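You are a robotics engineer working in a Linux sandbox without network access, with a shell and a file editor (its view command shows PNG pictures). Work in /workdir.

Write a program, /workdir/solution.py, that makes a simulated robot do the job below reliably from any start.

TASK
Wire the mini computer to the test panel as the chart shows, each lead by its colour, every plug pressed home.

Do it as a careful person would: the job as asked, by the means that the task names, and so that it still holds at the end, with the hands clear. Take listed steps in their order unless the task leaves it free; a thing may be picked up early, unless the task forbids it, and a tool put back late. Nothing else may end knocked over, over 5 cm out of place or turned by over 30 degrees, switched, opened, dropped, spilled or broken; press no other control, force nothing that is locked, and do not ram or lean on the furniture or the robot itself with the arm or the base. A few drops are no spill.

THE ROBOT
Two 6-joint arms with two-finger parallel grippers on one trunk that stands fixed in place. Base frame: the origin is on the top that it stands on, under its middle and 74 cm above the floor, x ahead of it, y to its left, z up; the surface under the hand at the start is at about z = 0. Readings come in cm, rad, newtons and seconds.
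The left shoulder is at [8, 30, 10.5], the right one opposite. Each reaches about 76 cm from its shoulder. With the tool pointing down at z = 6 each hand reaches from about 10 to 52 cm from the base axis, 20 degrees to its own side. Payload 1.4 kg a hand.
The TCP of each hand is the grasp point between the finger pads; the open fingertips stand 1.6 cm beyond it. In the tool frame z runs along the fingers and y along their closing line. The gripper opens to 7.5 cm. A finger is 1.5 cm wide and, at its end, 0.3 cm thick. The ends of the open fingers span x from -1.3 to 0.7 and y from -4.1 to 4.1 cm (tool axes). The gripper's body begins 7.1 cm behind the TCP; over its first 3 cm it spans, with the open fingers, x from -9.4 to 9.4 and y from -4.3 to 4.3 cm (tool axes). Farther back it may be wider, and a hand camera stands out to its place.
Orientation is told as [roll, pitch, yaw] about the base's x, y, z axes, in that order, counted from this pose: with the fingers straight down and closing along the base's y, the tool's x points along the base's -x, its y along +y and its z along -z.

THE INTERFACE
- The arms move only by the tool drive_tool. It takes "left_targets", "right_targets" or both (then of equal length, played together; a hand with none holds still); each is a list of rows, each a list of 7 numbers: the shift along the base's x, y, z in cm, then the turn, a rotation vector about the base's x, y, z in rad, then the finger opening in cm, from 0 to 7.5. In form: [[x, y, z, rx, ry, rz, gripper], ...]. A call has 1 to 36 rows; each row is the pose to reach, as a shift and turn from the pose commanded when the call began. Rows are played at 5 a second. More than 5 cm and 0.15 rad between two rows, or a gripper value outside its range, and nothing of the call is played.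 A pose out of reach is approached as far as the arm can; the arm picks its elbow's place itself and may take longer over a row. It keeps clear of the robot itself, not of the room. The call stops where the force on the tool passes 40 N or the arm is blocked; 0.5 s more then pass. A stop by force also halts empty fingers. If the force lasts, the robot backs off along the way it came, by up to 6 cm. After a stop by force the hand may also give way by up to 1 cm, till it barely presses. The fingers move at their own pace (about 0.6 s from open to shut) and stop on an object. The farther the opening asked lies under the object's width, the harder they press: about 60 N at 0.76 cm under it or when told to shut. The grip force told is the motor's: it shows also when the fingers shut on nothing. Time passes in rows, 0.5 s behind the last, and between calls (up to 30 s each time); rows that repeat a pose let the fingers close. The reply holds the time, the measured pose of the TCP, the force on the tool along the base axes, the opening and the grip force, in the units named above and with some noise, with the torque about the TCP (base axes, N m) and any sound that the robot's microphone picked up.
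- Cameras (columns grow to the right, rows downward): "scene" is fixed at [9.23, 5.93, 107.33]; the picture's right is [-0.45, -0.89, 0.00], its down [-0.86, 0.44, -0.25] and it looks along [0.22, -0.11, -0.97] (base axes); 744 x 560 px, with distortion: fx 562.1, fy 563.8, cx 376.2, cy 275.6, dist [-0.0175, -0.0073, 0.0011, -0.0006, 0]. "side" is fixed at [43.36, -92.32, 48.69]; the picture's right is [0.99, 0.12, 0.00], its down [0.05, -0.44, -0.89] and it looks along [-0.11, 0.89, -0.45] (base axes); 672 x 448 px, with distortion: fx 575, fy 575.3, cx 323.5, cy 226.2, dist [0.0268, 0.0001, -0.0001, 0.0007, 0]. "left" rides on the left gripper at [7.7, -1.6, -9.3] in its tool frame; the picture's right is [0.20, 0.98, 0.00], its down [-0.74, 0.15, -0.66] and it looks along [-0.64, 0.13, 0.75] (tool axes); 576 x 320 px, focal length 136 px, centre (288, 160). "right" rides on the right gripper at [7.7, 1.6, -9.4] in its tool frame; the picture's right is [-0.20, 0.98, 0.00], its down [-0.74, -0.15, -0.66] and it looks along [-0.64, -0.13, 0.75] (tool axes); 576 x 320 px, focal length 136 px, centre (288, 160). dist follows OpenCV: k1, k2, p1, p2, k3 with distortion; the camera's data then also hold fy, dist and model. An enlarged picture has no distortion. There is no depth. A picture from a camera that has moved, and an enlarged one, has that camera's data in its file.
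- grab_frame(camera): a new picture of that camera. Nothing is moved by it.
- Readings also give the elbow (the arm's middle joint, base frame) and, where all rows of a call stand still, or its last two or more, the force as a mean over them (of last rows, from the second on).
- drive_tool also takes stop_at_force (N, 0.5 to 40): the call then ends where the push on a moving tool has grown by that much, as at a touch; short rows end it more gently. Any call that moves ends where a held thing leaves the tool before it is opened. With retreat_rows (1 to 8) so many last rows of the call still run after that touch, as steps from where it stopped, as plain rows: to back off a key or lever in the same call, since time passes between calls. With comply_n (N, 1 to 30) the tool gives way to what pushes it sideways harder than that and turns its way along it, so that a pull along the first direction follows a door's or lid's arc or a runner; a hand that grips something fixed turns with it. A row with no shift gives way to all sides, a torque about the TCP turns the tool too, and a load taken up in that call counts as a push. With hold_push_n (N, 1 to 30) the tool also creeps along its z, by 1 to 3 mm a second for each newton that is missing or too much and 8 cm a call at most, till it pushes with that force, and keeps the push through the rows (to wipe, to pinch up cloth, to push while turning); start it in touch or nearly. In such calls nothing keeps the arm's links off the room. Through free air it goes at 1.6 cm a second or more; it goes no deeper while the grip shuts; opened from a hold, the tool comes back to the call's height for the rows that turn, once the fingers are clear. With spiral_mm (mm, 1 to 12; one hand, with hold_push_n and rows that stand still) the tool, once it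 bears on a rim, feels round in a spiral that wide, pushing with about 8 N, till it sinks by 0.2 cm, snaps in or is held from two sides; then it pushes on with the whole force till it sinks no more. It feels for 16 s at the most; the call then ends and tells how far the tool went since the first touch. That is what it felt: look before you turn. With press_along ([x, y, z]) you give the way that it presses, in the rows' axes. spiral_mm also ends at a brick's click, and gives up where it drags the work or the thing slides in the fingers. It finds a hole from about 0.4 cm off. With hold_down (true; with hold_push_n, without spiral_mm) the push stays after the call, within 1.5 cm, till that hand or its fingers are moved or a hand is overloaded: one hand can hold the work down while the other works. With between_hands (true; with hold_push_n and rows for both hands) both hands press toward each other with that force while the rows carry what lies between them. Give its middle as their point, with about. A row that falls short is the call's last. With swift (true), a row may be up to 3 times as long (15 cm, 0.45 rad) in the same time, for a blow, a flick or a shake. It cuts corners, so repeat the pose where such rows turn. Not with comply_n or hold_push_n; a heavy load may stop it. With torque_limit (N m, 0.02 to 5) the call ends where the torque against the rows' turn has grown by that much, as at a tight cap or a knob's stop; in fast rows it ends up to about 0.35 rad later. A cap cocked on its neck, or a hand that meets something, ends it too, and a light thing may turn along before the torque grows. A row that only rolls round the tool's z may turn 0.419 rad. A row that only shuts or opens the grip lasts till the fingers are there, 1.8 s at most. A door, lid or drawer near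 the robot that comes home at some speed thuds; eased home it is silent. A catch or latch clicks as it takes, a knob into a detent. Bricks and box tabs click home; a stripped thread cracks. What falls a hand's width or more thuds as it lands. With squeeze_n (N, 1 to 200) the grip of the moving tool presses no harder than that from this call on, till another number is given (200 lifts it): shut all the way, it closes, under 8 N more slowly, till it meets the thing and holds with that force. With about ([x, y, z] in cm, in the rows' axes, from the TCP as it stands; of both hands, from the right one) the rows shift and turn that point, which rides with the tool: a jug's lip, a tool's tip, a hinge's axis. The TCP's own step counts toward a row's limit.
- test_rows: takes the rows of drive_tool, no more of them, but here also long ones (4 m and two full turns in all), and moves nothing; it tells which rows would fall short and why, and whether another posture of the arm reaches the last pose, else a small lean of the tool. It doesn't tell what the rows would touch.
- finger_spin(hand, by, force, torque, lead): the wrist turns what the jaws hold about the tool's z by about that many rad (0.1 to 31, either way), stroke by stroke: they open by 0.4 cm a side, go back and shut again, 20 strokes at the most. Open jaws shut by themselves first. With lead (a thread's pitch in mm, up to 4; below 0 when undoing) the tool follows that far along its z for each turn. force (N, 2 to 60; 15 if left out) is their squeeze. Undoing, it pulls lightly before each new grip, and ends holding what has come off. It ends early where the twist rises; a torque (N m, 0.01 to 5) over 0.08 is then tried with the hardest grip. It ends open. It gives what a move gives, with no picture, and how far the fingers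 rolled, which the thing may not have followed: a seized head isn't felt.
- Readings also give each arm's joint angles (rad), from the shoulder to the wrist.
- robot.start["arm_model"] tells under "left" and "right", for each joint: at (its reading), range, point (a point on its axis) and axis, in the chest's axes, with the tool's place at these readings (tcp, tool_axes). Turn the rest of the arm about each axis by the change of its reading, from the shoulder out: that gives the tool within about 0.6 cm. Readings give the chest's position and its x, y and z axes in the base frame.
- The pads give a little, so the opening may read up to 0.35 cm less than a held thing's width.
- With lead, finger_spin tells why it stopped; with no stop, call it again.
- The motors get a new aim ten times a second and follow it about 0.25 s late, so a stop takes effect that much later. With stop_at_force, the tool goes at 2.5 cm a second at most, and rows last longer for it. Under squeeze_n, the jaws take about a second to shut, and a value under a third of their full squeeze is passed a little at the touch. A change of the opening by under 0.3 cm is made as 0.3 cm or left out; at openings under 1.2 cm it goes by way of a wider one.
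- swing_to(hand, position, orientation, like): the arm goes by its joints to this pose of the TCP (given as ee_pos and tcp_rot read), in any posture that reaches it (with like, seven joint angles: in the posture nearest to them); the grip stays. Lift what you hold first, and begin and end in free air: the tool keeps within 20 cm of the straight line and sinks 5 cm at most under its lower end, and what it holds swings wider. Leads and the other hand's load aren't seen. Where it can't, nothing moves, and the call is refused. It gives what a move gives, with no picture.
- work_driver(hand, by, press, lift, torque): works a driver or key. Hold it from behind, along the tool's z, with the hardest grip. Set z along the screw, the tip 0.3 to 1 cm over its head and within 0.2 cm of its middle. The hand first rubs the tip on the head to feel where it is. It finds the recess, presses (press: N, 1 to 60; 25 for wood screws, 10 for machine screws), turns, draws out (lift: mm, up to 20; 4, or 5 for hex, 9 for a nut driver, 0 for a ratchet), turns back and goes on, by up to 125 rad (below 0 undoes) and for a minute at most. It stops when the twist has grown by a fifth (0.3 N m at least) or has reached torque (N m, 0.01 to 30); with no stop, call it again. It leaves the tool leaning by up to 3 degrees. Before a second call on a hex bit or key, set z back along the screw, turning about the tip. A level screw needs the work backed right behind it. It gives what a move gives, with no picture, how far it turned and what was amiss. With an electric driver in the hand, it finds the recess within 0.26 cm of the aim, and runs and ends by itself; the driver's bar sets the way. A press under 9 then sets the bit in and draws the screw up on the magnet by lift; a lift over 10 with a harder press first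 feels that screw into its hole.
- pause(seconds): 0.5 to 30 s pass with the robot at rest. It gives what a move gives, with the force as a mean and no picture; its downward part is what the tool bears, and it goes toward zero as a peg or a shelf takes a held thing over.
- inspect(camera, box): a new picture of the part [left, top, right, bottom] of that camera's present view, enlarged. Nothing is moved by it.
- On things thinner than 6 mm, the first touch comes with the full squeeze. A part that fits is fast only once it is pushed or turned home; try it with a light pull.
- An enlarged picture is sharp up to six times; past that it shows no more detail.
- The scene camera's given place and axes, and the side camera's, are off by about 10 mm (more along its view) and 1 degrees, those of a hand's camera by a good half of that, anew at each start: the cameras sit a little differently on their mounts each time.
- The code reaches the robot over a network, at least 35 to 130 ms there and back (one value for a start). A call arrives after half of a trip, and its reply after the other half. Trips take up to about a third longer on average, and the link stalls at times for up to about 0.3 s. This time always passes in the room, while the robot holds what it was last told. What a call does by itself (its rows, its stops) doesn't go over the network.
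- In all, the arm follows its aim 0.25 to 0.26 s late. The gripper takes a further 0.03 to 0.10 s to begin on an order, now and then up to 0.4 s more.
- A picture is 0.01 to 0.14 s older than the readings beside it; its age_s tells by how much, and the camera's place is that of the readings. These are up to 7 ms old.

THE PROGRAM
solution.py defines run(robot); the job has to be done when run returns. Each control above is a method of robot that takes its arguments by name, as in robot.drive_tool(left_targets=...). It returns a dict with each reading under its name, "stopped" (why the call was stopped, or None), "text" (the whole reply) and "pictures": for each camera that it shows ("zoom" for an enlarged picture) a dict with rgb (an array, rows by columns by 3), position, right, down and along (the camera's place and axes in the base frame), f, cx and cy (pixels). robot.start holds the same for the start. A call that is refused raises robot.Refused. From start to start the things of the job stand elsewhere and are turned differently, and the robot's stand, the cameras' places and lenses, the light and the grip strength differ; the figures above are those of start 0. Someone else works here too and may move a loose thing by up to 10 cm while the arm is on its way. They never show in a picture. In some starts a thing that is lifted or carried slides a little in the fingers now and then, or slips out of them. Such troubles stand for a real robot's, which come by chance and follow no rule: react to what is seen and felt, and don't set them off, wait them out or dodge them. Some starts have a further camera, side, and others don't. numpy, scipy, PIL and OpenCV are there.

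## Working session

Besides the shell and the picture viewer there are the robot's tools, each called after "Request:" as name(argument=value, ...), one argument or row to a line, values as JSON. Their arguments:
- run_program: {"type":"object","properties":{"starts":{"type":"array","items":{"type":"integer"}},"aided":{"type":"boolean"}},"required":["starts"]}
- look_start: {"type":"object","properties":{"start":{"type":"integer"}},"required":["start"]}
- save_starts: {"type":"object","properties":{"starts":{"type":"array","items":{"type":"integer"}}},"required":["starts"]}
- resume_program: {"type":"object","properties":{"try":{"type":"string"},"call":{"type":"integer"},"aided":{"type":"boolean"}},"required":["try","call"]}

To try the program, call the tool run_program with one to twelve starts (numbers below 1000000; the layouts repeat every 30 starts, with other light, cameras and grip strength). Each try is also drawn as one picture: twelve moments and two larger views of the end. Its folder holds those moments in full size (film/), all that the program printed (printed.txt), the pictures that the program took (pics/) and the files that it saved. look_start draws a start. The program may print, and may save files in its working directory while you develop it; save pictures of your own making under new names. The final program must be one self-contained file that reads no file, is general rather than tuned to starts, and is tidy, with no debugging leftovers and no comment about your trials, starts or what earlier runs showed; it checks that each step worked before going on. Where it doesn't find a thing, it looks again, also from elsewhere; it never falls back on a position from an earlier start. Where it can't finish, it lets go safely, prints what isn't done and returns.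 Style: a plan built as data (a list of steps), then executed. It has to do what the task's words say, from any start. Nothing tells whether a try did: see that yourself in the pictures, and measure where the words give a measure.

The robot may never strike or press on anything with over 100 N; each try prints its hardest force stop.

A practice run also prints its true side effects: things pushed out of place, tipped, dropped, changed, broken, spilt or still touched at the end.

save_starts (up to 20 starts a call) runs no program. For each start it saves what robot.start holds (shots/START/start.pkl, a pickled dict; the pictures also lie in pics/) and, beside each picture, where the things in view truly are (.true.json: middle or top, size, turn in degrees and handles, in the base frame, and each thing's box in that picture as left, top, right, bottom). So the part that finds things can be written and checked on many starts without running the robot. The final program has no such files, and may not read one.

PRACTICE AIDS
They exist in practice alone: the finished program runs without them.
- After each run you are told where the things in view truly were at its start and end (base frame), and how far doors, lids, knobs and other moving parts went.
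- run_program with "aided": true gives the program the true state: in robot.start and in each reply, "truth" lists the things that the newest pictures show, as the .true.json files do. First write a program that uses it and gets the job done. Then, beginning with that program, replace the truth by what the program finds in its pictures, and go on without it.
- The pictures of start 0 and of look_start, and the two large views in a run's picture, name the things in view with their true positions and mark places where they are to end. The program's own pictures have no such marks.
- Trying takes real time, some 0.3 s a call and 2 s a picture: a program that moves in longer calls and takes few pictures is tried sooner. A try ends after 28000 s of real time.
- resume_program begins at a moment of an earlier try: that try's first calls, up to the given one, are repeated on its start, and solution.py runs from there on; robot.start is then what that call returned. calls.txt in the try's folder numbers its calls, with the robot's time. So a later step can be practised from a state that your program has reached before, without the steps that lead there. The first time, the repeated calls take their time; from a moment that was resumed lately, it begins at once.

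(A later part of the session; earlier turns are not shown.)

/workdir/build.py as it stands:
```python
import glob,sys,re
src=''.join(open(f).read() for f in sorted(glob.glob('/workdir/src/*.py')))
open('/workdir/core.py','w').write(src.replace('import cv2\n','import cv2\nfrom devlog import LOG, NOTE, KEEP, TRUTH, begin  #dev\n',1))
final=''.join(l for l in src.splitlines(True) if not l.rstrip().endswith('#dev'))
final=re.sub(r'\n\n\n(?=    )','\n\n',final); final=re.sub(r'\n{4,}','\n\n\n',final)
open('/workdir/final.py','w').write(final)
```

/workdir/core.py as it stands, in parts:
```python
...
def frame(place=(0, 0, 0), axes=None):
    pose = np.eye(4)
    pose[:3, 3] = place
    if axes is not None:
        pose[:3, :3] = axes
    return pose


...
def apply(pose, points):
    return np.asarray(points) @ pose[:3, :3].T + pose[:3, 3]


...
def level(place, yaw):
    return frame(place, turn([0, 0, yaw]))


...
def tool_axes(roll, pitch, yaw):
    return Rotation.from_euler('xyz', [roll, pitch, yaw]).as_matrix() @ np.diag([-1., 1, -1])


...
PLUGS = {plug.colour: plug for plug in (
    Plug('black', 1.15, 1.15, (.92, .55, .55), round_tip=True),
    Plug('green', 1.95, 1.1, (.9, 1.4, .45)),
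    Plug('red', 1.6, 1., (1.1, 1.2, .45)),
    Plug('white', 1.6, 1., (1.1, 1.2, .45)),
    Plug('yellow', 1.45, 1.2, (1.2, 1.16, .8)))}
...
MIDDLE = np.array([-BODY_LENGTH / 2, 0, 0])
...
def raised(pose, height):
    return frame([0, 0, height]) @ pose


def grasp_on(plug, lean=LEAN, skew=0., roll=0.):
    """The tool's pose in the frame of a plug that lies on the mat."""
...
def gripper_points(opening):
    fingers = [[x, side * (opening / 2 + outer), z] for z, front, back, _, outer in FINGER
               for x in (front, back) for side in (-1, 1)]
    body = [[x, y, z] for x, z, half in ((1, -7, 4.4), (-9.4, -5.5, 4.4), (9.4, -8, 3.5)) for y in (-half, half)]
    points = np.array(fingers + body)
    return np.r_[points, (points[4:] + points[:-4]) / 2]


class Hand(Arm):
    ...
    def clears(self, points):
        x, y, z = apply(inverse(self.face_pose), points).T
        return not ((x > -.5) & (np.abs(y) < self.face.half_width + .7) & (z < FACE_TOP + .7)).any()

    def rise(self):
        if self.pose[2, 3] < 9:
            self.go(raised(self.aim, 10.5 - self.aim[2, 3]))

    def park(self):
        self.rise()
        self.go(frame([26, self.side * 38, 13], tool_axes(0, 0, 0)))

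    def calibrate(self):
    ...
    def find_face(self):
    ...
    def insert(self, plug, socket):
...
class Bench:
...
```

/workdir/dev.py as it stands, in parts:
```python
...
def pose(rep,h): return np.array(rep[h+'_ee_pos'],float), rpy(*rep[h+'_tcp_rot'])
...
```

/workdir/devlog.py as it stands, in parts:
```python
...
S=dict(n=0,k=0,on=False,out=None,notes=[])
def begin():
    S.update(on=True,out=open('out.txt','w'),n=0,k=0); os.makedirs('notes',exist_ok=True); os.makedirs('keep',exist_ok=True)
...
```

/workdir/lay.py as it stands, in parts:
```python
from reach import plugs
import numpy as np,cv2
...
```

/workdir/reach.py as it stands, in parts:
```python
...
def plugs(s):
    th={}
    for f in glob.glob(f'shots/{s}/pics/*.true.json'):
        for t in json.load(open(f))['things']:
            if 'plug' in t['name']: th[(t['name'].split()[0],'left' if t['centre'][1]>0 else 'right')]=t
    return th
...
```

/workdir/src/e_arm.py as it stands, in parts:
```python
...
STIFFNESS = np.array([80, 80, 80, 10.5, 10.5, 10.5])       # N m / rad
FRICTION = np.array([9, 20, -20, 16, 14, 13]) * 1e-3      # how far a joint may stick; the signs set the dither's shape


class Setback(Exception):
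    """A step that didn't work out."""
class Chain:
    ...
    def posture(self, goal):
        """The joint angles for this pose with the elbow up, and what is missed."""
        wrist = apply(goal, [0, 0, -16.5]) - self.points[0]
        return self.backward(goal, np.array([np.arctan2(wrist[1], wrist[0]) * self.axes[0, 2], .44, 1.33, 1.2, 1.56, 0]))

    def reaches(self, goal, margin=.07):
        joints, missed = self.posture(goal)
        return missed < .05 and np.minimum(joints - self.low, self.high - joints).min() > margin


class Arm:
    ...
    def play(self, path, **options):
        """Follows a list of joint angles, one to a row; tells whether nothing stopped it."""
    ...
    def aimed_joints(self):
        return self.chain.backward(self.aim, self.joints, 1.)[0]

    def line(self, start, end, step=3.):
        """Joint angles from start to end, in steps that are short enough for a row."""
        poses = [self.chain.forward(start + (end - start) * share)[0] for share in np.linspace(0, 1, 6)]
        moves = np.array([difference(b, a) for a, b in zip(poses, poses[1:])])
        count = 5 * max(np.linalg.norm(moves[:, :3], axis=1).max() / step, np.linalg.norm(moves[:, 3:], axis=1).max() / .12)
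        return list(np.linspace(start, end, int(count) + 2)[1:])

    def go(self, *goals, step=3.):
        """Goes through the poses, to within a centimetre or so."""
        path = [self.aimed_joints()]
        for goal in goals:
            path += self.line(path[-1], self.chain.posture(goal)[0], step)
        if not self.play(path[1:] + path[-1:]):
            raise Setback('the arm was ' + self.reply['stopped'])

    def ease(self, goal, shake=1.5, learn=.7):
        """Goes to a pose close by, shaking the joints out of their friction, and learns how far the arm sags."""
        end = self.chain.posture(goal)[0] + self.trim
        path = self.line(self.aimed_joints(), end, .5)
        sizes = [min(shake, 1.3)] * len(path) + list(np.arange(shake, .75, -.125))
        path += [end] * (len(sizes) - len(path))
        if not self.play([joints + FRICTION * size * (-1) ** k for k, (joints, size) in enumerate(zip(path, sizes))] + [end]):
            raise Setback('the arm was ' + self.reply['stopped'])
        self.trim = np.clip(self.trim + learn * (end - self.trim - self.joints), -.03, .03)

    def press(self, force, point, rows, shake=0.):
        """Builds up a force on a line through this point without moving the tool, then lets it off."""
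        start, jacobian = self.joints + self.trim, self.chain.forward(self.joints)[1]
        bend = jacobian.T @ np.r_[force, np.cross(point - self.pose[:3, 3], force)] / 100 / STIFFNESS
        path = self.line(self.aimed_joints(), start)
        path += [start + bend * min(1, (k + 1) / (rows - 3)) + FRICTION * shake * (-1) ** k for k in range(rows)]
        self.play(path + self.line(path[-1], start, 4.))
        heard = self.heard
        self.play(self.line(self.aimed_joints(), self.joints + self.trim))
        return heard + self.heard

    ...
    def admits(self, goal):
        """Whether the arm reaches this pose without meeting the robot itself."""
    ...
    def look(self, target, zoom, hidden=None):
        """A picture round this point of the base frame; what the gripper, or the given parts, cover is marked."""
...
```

View /workdir/v/a.png

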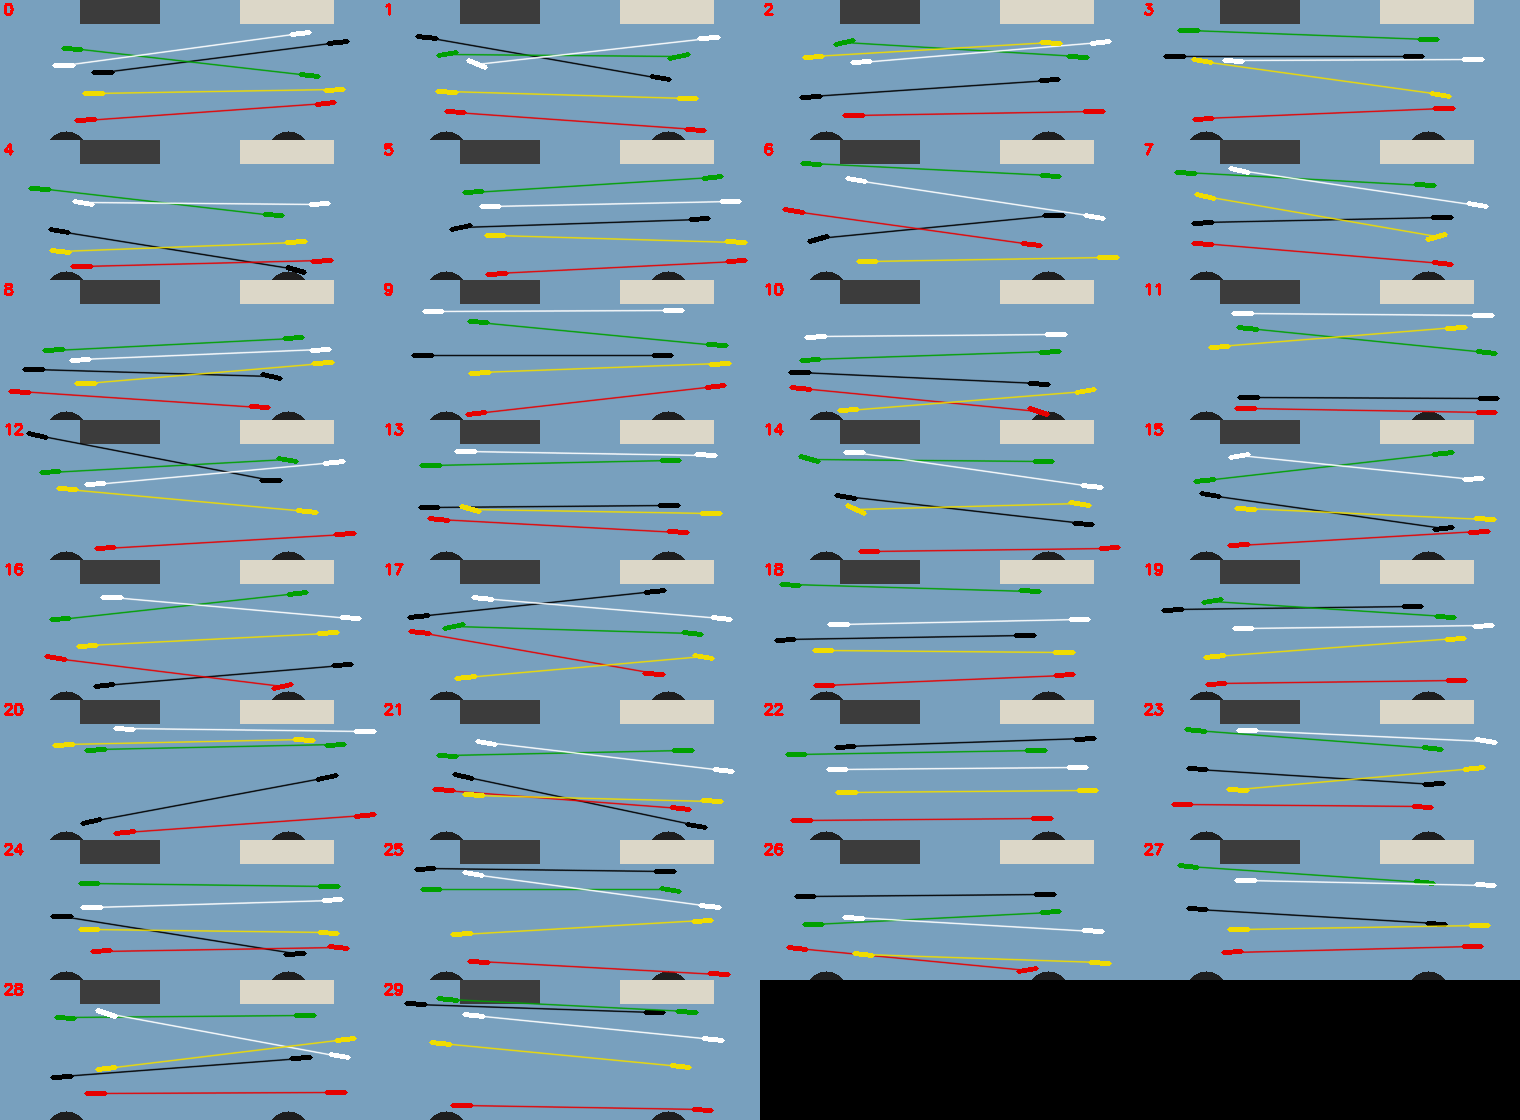

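```bash
cd /workdir; python3 - <<'EOF'
s=open('src/e_arm.py').read()
a=s.index("    def ease(self"); b=s.index("    def press(self")
s=s[:a]+'''    def ease(self, goal, learn=.7):
        """Goes to a pose close by, shakes the joints out of their friction there and learns how far the arm sags."""
        end = self.chain.posture(goal)[0] + self.trim
        path = self.line(self.aimed_joints(), end, 1.)[:-1] + [end + FRICTION * size for size in SHAKE]
        if not self.play(path + [end]):
            raise Setback('the arm was ' + self.reply['stopped'])
        self.trim = np.clip(self.trim + learn * (end - self.trim - self.joints), -.02, .02)

'''+s[b:]
s=s.replace('''the dither's shape
''','''the dither's shape
SHAKE = np.linspace(3, 1.2, 10) * (-1) ** np.arange(10)
''')
open('src/e_arm.py','w').write(s)
EOF
python3 build.py; cat > solution.py <<'EOF'
import sys; sys.path.insert(0,'/workdir')
import devlog,pickle,itertools
from core import *
def run(robot):
    devlog.begin(); B=Bench(robot); out={}
    for h in B.hands:
        h.calibrate(); h.find_face(); out[h.name]=h.face_pose; y=26 if h.side>0 else -33; T={}
        for x,z,p in((33,13,0),(20,12,.15)):
            h.go(frame([x,y,z],tool_axes(0,p,0))); h.look(apply(h.pose,[4,0,1.6]),1.6)
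            r=robot.start
        from reach import plugs
        TH=plugs(int(open('/workdir/starts.txt').read().split()[0]) if 0 else START(robot))
        for c in('black','white'):
            t=TH[(c,h.name)]; p=PLUGS[c]; pose=level(t['centre'],np.radians(t['yaw']+90))@frame(-MIDDLE)
            for g in (grasp_on(p),grasp_on(p,0,np.pi)):
                G=raised(pose@g,3.2)
                if h.chain.reaches(G) and h.clears(apply(G,gripper_points(3))) and h.admits(G):
                    h.opening=p.width+1.3; h.go(raised(G,6),G); h.look(apply(pose,MIDDLE),4.); out[devlog.S['k']-1]=(c,pose); h.rise(); break
        h.park()
    pickle.dump(out,open('o.pkl','wb'))
def START(robot):
    import os; return int(os.getcwd().split('start')[-1])%30
EOF
sed -i 's#from reach import plugs#import os; cwd=os.getcwd(); os.chdir("/workdir"); from reach import plugs; TH=plugs(int(cwd.split("start")[-1])%30); os.chdir(cwd)#; /starts.txt/d' solution.py
```

```text
(no output)
```

Request:
run_program(
  starts=[7,9,13,20,23,25,27,29],
)

```text
start 7: the program ran to its end; ended at 58 s after 36 calls; force stops 0; side effects: none; picture: runs/018_start7/film.png
truly, at the start (base frame, cm): black test lead middle [24.5, -1.3, 0.3]; black lead plug middle [24.6, 31.0, 0.6], turned 1.0 degrees; black lead plug middle [26.0, -33.6, 0.6], turned -179.0 degrees; green test lead middle [36.5, 3.3, 0.3]; green lead plug middle [38.2, 35.6, 0.6], turned -3.0 degrees; green lead plug middle [34.8, -29.0, 0.6], turned 177.0 degrees; red test lead middle [16.3, -1.4, 0.2]; red lead plug middle [18.9, 31.0, 0.5], turned -5.0 degrees; red lead plug middle [13.6, -33.7, 0.5], turned 175.0 degrees; white test lead middle [33.3, -11.0, 0.3]; white lead plug middle [38.7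, 21.0, 0.5], turned -14.0 degrees; white lead plug middle [29.4, -43.2, 0.5], turned 173.0 degrees; yellow test lead middle [25.0, -1.1, 0.3]; yellow lead plug middle [31.8, 30.4, 0.6], turned -12.0 degrees; yellow lead plug middle [20.8, -32.1, 0.6], turned -167.0 degrees; wiring chart middle [61.2, -10.6, 17.9], turned -89.0 degrees
truly, at the end (base frame, cm): black test lead middle [24.5, -1.3, 0.3]; black lead plug middle [24.6, 31.0, 0.6], turned 1.0 degrees; black lead plug middle [26.0, -33.6, 0.6], turned -179.0 degrees; green test lead middle [36.5, 3.3, 0.3]; green lead plug middle [38.2, 35.6, 0.6], turned -3.0 degrees; green lead plug middle [34.8, -29.0, 0.6], turned 177.0 degrees; red test lead middle [16.3, -1.4, 0.2]; red lead plug middle [18.9, 31.0, 0.5], turned -5.0 degrees; red lead plug middle [13.6, -33.7, 0.5], turned 175.0 degrees; white test lead middle [33.3, -11.0, 0.3]; white lead plug middle [38.7, 21.0, 0.5], turned -14.0 degrees; white lead plug middle [29.4, -43.2, 0.5], turned 173.0 degrees; yellow test lead middle [25.0, -1.1, 0.3]; yellow lead plug middle [31.8, 30.4, 0.6], turned -12.0 degrees; yellow lead plug middle [20.8, -32.1, 0.6], turned -167.0 degrees; thumb nut middle [25.2, -52.3, 1.6], turned 180.0 degrees

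start 9: the program ran to its end; ended at 61 s after 36 calls; force stops 0; side effects: none; picture: runs/018_start9/film.png
truly, at the start (base frame, cm): black test lead middle [26.5, 4.1, 0.3]; black lead plug middle [26.7, 36.4, 0.6], turned 0.0 degrees; black lead plug middle [26.5, -28.3, 0.6], turned 180.0 degrees; green test lead middle [32.5, -10.9, 0.3]; green lead plug middle [35.6, 21.4, 0.6], turned -5.0 degrees; green lead plug middle [29.4, -43.1, 0.6], turned 175.0 degrees; red test lead middle [14.5, -10.3, 0.2]; red lead plug middle [10.9, 21.9, 0.5], turned 6.0 degrees; red lead plug middle [18.2, -42.6, 0.5], turned -173.0 degrees; white test lead middle [38.5, 1.2, 0.2]; white lead plug middle [38.5, 33.6, 0.5], turned 0.0 degrees; white lead plug middle [38.7, -31.3, 0.5], turned -180.0 degrees; yellow test lead middle [23.1, -11.4, 0.3]; yellow lead plug middle [21.9, 21.0, 0.6], turned 2.0 degrees; yellow lead plug middle [24.3, -43.9, 0.6], turned -178.0 degrees; spacer middle [20.8, -52.3, 1.7], turned -90.0 degrees
truly, at the end (base frame, cm): black test lead middle [26.5, 4.1, 0.3]; black lead plug middle [26.7, 36.4, 0.6], turned 0.0 degrees; black lead plug middle [26.5, -28.3, 0.6], turned 180.0 degrees; green test lead middle [32.5, -10.9, 0.3]; green lead plug middle [35.6, 21.4, 0.6], turned -5.0 degrees; green lead plug middle [29.4, -43.1, 0.6], turned 175.0 degrees; red test lead middle [14.5, -10.3, 0.2]; red lead plug middle [10.9, 21.9, 0.5], turned 6.0 degrees; red lead plug middle [18.2, -42.6, 0.5], turned -173.0 degrees; white test lead middle [38.5, 1.2, 0.2]; white lead plug middle [38.5, 33.6, 0.5], turned 0.0 degrees; white lead plug middle [38.7, -31.3, 0.5], turned -180.0 degrees; yellow test lead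 middle [23.1, -11.4, 0.3]; yellow lead plug middle [21.9, 21.0, 0.6], turned 2.0 degrees; yellow lead plug middle [24.3, -43.9, 0.6], turned -178.0 degrees; thumb nut middle [25.2, -52.3, 1.6], turned 180.0 degrees

start 13: the program ran to its end; ended at 56 s after 32 calls; force stops 0; side effects: none; picture: runs/018_start13/film.png
truly, at the start (base frame, cm): black test lead middle [23.6, 2.3, 0.3]; black lead plug middle [23.4, 34.6, 0.6], turned 1.0 degrees; black lead plug middle [23.9, -30.1, 0.6], turned -180.0 degrees; green test lead middle [35.3, 1.8, 0.3]; green lead plug middle [34.7, 34.2, 0.6], turned 1.0 degrees; green lead plug middle [36.0, -30.5, 0.6], turned -179.0 degrees; red test lead middle [18.5, -0.2, 0.2]; red lead plug middle [20.2, 32.1, 0.5], turned -7.0 degrees; red lead plug middle [16.7, -32.6, 0.5], turned 177.0 degrees; white test lead middle [37.9, -7.7, 0.2]; white lead plug middle [38.5, 24.8, 0.5], turned -1.0 degrees; white lead plug middle [37.5, -40.1, 0.5], turned 179.0 degrees; yellow test lead middle [21.3, -8.9, 0.3]; yellow lead plug middle [22.9, 23.5, 0.7], turned -14.0 degrees; yellow lead plug middle [21.8, -41.4, 0.6], turned -179.0 degrees; thumb nut middle [25.2, -52.3, 1.6], turned 180.0 degrees
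truly, at the end (base frame, cm): black test lead middle [23.6, 2.3, 0.3]; black lead plug middle [23.4, 34.6, 0.6], turned 1.0 degrees; black lead plug middle [23.9, -30.1, 0.6], turned -180.0 degrees; green test lead middle [35.3, 1.8, 0.3]; green lead plug middle [34.7, 34.2, 0.6], turned 1.0 degrees; green lead plug middle [36.0, -30.5, 0.6], turned -179.0 degrees; red test lead middle [18.5, -0.2, 0.2]; red lead plug middle [20.2, 32.1, 0.5], turned -7.0 degrees; red lead plug middle [16.7, -32.6, 0.5], turned 177.0 degrees; white test lead middle [37.9, -7.7, 0.2]; white lead plug middle [38.5, 24.8, 0.5], turned -1.0 degrees; white lead plug middle [37.5, -40.1, 0.5], turned 179.0 degrees; yellow test lead middle [21.3, -8.9, 0.3]; yellow lead plug middle [22.9, 23.5, 0.7], turned -14.0 degrees; yellow lead plug middle [21.8, -41.4, 0.6], turned -179.0 degrees; thumb nut middle [25.2, -52.3, 1.6], turned 180.0 degrees

start 20: the program ran to its end; ended at 46 s after 29 calls; force stops 0; side effects: none; picture: runs/018_start20/film.png
truly, at the start (base frame, cm): black test lead middle [20.1, -8.6, 0.3]; black lead plug middle [14.1, 23.2, 0.6], turned 11.0 degrees; black lead plug middle [26.1, -40.4, 0.6], turned -169.0 degrees; green test lead middle [34.1, -10.4, 0.3]; green lead plug middle [33.5, 22.0, 0.6], turned 1.0 degrees; green lead plug middle [34.9, -42.7, 0.6], turned -178.0 degrees; red test lead middle [13.5, -18.2, 0.2]; red lead plug middle [11.2, 14.2, 0.5], turned 4.0 degrees; red lead plug middle [15.8, -50.6, 0.5], turned -176.0 degrees; white test lead middle [38.8, -18.1, 0.2]; white lead plug middle [39.2, 14.3, 0.5], turned -1.0 degrees; white lead plug middle [38.5, -50.6, 0.5], turned 179.0 degrees; yellow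 test lead middle [36.2, -1.7, 0.3]; yellow lead plug middle [34.9, 30.7, 0.6], turned 3.0 degrees; yellow lead plug middle [36.2, -34.2, 0.6], turned 177.0 degrees; wiring chart middle [62.1, -13.9, 17.9], turned -90.0 degrees
truly, at the end (base frame, cm): black test lead middle [20.1, -8.6, 0.3]; black lead plug middle [14.1, 23.2, 0.6], turned 11.0 degrees; black lead plug middle [26.1, -40.4, 0.6], turned -169.0 degrees; green test lead middle [34.1, -10.4, 0.3]; green lead plug middle [33.5, 22.0, 0.6], turned 1.0 degrees; green lead plug middle [34.9, -42.7, 0.6], turned -178.0 degrees; red test lead middle [13.5, -18.2, 0.2]; red lead plug middle [11.2, 14.2, 0.5], turned 4.0 degrees; red lead plug middle [15.8, -50.6, 0.5], turned -176.0 degrees; white test lead middle [38.8, -18.1, 0.2]; white lead plug middle [39.2, 14.3, 0.5], turned -1.0 degrees; white lead plug middle [38.5, -50.6, 0.5], turned 179.0 degrees; yellow test lead middle [36.2, -1.7, 0.3]; yellow lead plug middle [34.9, 30.7, 0.6], turned 3.0 degrees; yellow lead plug middle [36.2, -34.2, 0.6], turned 177.0 degrees; thumb nut middle [25.2, -57.3, 1.6], turned 180.0 degrees

start 23: the program ran to its end; ended at 64 s after 36 calls; force stops 0; side effects: none; picture: runs/018_start23/film.png
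truly, at the start (base frame, cm): black test lead middle [26.3, 0.4, 0.3]; black lead plug middle [28.3, 32.4, 0.6], turned -5.0 degrees; black lead plug middle [24.2, -31.5, 0.6], turned -177.0 degrees; green test lead middle [36.4, 0.9, 0.3]; green lead plug middle [38.8, 32.9, 0.6], turned -8.0 degrees; green lead plug middle [33.9, -31.1, 0.6], turned 173.0 degrees; red test lead middle [18.5, 4.1, 0.2]; red lead plug middle [18.8, 36.5, 0.5], turned -1.0 degrees; red lead plug middle [18.1, -28.4, 0.5], turned 179.0 degrees; white test lead middle [38.6, -13.4, 0.2]; white lead plug middle [38.8, 18.9, 0.5], turned 2.0 degrees; white lead plug middle [35.8, -45.5, 0.5], turned 171.0 degrees; yellow test lead middle [25.3, -10.4, 0.3]; yellow lead plug middle [22.7, 21.5, 0.6], turned -1.0 degrees; yellow lead plug middle [28.5, -42.3, 0.6], turned -175.0 degrees; thumb nut middle [25.2, -52.3, 1.6], turned 180.0 degrees
truly, at the end (base frame, cm): black test lead middle [26.3, 0.4, 0.3]; black lead plug middle [28.3, 32.4, 0.6], turned -5.0 degrees; black lead plug middle [24.2, -31.5, 0.6], turned -177.0 degrees; green test lead middle [36.4, 0.9, 0.3]; green lead plug middle [38.8, 32.9, 0.6], turned -8.0 degrees; green lead plug middle [33.9, -31.1, 0.6], turned 173.0 degrees; red test lead middle [18.5, 4.1, 0.2]; red lead plug middle [18.8, 36.5, 0.5], turned -1.0 degrees; red lead plug middle [18.1, -28.4, 0.5], turned 179.0 degrees; white test lead middle [38.6, -13.4, 0.2]; white lead plug middle [38.8, 18.9, 0.5], turned 2.0 degrees; white lead plug middle [35.8, -45.5, 0.5], turned 171.0 degrees; yellow test lead middle [25.3, -10.4, 0.3]; yellow lead plug middle [22.7, 21.5, 0.6], turned -1.0 degrees; yellow lead plug middle [28.5, -42.3, 0.6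], turned -175.0 degrees; thumb nut middle [25.2, -52.3, 1.6], turned 180.0 degrees

start 25: the program ran to its end; ended at 54 s after 32 calls; force stops 0; side effects: none; picture: runs/018_start25/film.png
truly, at the start (base frame, cm): black test lead middle [38.9, 3.4, 0.3]; black lead plug middle [39.2, 35.7, 0.6], turned 2.0 degrees; black lead plug middle [38.4, -29.0, 0.6], turned 179.0 degrees; green test lead middle [33.6, 1.7, 0.3]; green lead plug middle [33.7, 34.1, 0.6], turned -1.0 degrees; green lead plug middle [33.5, -30.5, 0.6], turned 171.0 degrees; red test lead middle [12.4, -11.2, 0.2]; red lead plug middle [14.1, 21.2, 0.5], turned -3.0 degrees; red lead plug middle [10.7, -43.6, 0.5], turned 177.0 degrees; white test lead middle [33.9, -9.3, 0.2]; white lead plug middle [37.8, 22.7, 0.5], turned -7.0 degrees; white lead plug middle [29.0, -41.2, 0.5], turned 174.0 degrees; yellow test lead middle [23.3, -6.6, 0.3]; yellow lead plug middle [21.5, 25.8, 0.6], turned 3.0 degrees; yellow lead plug middle [25.2, -39.1, 0.6], turned -177.0 degrees; thumb nut middle [25.2, -52.3, 1.6], turned 180.0 degrees
truly, at the end (base frame, cm): black test lead middle [38.9, 3.4, 0.3]; black lead plug middle [39.2, 35.7, 0.6], turned 2.0 degrees; black lead plug middle [38.4, -29.0, 0.6], turned 179.0 degrees; green test lead middle [33.6, 1.7, 0.3]; green lead plug middle [33.7, 34.1, 0.6], turned -1.0 degrees; green lead plug middle [33.5, -30.5, 0.6], turned 171.0 degrees; red test lead middle [12.4, -11.2, 0.2]; red lead plug middle [14.1, 21.2, 0.5], turned -3.0 degrees; red lead plug middle [10.7, -43.6, 0.5], turned 177.0 degrees; white test lead middle [33.9, -9.3, 0.2]; white lead plug middle [37.8, 22.7, 0.5], turned -7.0 degrees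; white lead plug middle [29.0, -41.2, 0.5], turned 174.0 degrees; yellow test lead middle [23.3, -6.6, 0.3]; yellow lead plug middle [21.5, 25.8, 0.6], turned 3.0 degrees; yellow lead plug middle [25.2, -39.1, 0.6], turned -177.0 degrees; thumb nut middle [25.2, -52.3, 1.6], turned 180.0 degrees

start 27: the program ran to its end; ended at 69 s after 40 calls; force stops 0; side effects: none; picture: runs/018_start27/film.png
truly, at the start (base frame, cm): black test lead middle [26.3, 0.2, 0.3]; black lead plug middle [28.3, 32.4, 0.6], turned -3.0 degrees; black lead plug middle [24.4, -32.1, 0.6], turned 177.0 degrees; green test lead middle [38.0, 2.9, 0.3]; green lead plug middle [39.8, 34.9, 0.6], turned -4.0 degrees; green lead plug middle [35.5, -28.9, 0.8], turned 176.0 degrees; red test lead middle [17.5, -9.4, 0.2]; red lead plug middle [16.7, 23.0, 0.5], turned 1.0 degrees; red lead plug middle [18.2, -41.9, 0.5], turned -179.0 degrees; white test lead middle [35.1, -12.9, 0.2]; white lead plug middle [36.0, 19.4, 0.5], turned -1.0 degrees; white lead plug middle [34.8, -45.4, 0.5], turned 179.0 degrees; yellow test lead middle [23.4, -11.3, 0.3]; yellow lead plug middle [22.9, 21.2, 0.6], turned 1.0 degrees; yellow lead plug middle [23.9, -43.8, 0.6], turned -179.0 degrees; spacer middle [20.8, -52.3, 1.7], turned -90.0 degrees
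truly, at the end (base frame, cm): black test lead middle [26.3, 0.2, 0.3]; black lead plug middle [28.3, 32.4, 0.6], turned -3.0 degrees; black lead plug middle [24.4, -32.1, 0.6], turned 177.0 degrees; green test lead middle [38.0, 2.9, 0.3]; green lead plug middle [39.8, 34.9, 0.6], turned -4.0 degrees; green lead plug middle [35.5, -28.9, 0.8], turned 176.0 degrees; red test lead middle [17.5, -9.4, 0.2]; red lead plug middle [16.7, 23.0, 0.5], turned 1.0 degrees; red lead plug middle [18.2, -41.9, 0.5], turned -179.0 degrees; white test lead middle [35.1, -12.9, 0.2]; white lead plug middle [36.0, 19.4, 0.5], turned -1.0 degrees; white lead plug middle [34.8, -45.4, 0.5], turned 179.0 degrees; yellow test lead middle [23.4, -11.3, 0.3]; yellow lead plug middle [22.9, 21.2, 0.6], turned 1.0 degrees; yellow lead plug middle [23.9, -43.8, 0.6], turned -179.0 degrees; thumb nut middle [25.2, -52.3, 1.6], turned 180.0 degrees

start 29: the program ran to its end; ended at 54 s after 32 calls; force stops 0; side effects: none; picture: runs/018_start29/film.png
truly, at the start (base frame, cm): black test lead middle [39.0, 6.1, 0.3]; black lead plug middle [40.5, 38.3, 0.6], turned -1.0 degrees; black lead plug middle [38.2, -26.2, 0.6], turned 179.0 degrees; green test lead middle [39.9, -2.7, 0.3]; green lead plug middle [41.7, 29.6, 0.8], turned -4.0 degrees; green lead plug middle [38.4, -35.0, 0.6], turned 178.0 degrees; red test lead middle [12.4, -6.7, 0.2]; red lead plug middle [13.0, 25.8, 0.5], turned -1.0 degrees; red lead plug middle [11.9, -39.1, 0.5], turned 179.0 degrees; white test lead middle [34.1, -9.7, 0.2]; white lead plug middle [37.3, 22.6, 0.5], turned -6.0 degrees; white lead plug middle [30.9, -42.0, 0.5], turned 174.0 degrees; yellow test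 lead middle [26.6, -0.8, 0.3]; yellow lead plug middle [29.9, 31.5, 0.6], turned -6.0 degrees; yellow lead plug middle [23.5, -33.2, 0.6], turned 174.0 degrees; thumb nut middle [25.2, -52.3, 1.6], turned 180.0 degrees
truly, at the end (base frame, cm): black test lead middle [39.0, 6.1, 0.3]; black lead plug middle [40.5, 38.3, 0.6], turned -1.0 degrees; black lead plug middle [38.2, -26.2, 0.6], turned 179.0 degrees; green test lead middle [39.9, -2.7, 0.3]; green lead plug middle [41.7, 29.6, 0.8], turned -4.0 degrees; green lead plug middle [38.4, -35.0, 0.6], turned 178.0 degrees; red test lead middle [12.4, -6.7, 0.2]; red lead plug middle [13.0, 25.8, 0.5], turned -1.0 degrees; red lead plug middle [11.9, -39.1, 0.5], turned 179.0 degrees; white test lead middle [34.1, -9.7, 0.2]; white lead plug middle [37.3, 22.6, 0.5], turned -6.0 degrees; white lead plug middle [30.9, -42.0, 0.5], turned 174.0 degrees; yellow test lead middle [26.6, -0.8, 0.3]; yellow lead plug middle [29.9, 31.5, 0.6], turned -6.0 degrees; yellow lead plug middle [23.5, -33.2, 0.6], turned 174.0 degrees; thumb nut middle [25.2, -52.3, 1.6], turned 180.0 degrees
```

```bash
cd /workdir && ls && wc -l src/* && cat build.py devlog.py && cat solution.py
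```

```text
__pycache__
an1.py
build.py
core.py
dbundle.py
dev.py
devlog.py
dmodel.py
face_left.pkl
face_right.pkl
final.py
fing.pkl
fmodel.py
lay.py
ld.py
mont.py
pics
pmodel.py
pmodel2.py
reach.py
runs
shots
solution.py
src
start0
v
vis.py
   82 src/a_geometry.py
  167 src/b_view.py
  133 src/c_plug.py
  189 src/d_face.py
  158 src/e_arm.py
  185 src/f_hand.py
   81 src/g_job.py
  995 total
import glob,sys,re
src=''.join(open(f).read() for f in sorted(glob.glob('/workdir/src/*.py')))
open('/workdir/core.py','w').write(src.replace('import cv2\n','import cv2\nfrom devlog import LOG, NOTE, KEEP, TRUTH, begin  #dev\n',1))
final=''.join(l for l in src.splitlines(True) if not l.rstrip().endswith('#dev'))
final=re.sub(r'\n\n\n(?=    )','\n\n',final); final=re.sub(r'\n{4,}','\n\n\n',final)
open('/workdir/final.py','w').write(final)
import numpy as np, cv2, os, pickle, time
np.set_printoptions(precision=2,suppress=True,linewidth=220)
S=dict(n=0,k=0,on=False,out=None,notes=[])
def begin():
    S.update(on=True,out=open('out.txt','w'),n=0,k=0); os.makedirs('notes',exist_ok=True); os.makedirs('keep',exist_ok=True)
def LOG(*a):
    if S['out']: print(*[round(float(x),3) if isinstance(x,(float,np.floating)) else x for x in a],file=S['out'],flush=True)
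def NOTE(tag,view,px):
    im=view.rgb[...,::-1].clip(0,255).astype(np.uint8).copy()
    for p in px:
        if 0<=p[0]<view.width-1 and 0<=p[1]<view.height-1: im[int(round(p[1])),int(round(p[0]))]=(255,0,255)
    cv2.putText(im,'%d %s'%(S['n'],tag),(3,14),0,.5,(0,255,255),1)
    if S['on']: cv2.imwrite('notes/%03d.jpg'%S['n'],im,[1,92]); LOG('  note',S['n'],tag,'keep',S['k']-1)
    else: S['notes'].append(im)
    S['n']+=1
def KEEP(arm,view):
    if not S['on']: return
    r={k:v for k,v in arm.reply.items() if k not in('pictures','arm_model')}
    pickle.dump(dict(jpg=cv2.imencode('.png',view.rgb.astype(np.uint8))[1],focal=view.focal,centre=view.centre,pose=view.pose,mat=view.mat,hidden=cv2.imencode('.png',view.hidden.astype(np.uint8))[1],name=arm.name,in_camera=arm.in_camera,tool=arm.pose,gap=arm.gap,reply=r),open('keep/%03d.pkl'%S['k'],'wb')); S['k']+=1
def TRUTH(arm,colour=None): return [t for t in arm.reply.get('truth',[]) if 'plug' in t['name'] and (colour is None or colour in t['name'])]
def load(run,k):
    import core,glob
    d=pickle.load(open(glob.glob(f'/workdir/runs/{run}*')[0]+'/keep/%03d.pkl'%k,'rb'))
    v=core.View(cv2.imdecode(d['jpg'],1),d['focal'],d['centre'],d['pose'],d['mat']); v.hidden=cv2.imdecode(d['hidden'],0).astype(np.float32); v.d=d
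    return v
import sys; sys.path.insert(0,'/workdir')
import devlog,pickle,itertools
from core import *
def run(robot):
    devlog.begin(); B=Bench(robot); out={}
    for h in B.hands:
        h.calibrate(); h.find_face(); out[h.name]=h.face_pose; y=26 if h.side>0 else -33; T={}
        for x,z,p in((33,13,0),(20,12,.15)):
            h.go(frame([x,y,z],tool_axes(0,p,0))); h.look(apply(h.pose,[4,0,1.6]),1.6)
            r=robot.start
        import os; cwd=os.getcwd(); os.chdir("/workdir"); from reach import plugs; TH=plugs(int(cwd.split("start")[-1])%30); os.chdir(cwd)
        for c in('black','white'):
            t=TH[(c,h.name)]; p=PLUGS[c]; pose=level(t['centre'],np.radians(t['yaw']+90))@frame(-MIDDLE)
            for g in (grasp_on(p),grasp_on(p,0,np.pi)):
                G=raised(pose@g,3.2)
                if h.chain.reaches(G) and h.clears(apply(G,gripper_points(3))) and h.admits(G):
                    h.opening=p.width+1.3; h.go(raised(G,6),G); h.look(apply(pose,MIDDLE),4.); out[devlog.S['k']-1]=(c,pose); h.rise(); break
        h.park()
    pickle.dump(out,open('o.pkl','wb'))
def START(robot):
    import os; return int(os.getcwd().split('start')[-1])%30
```

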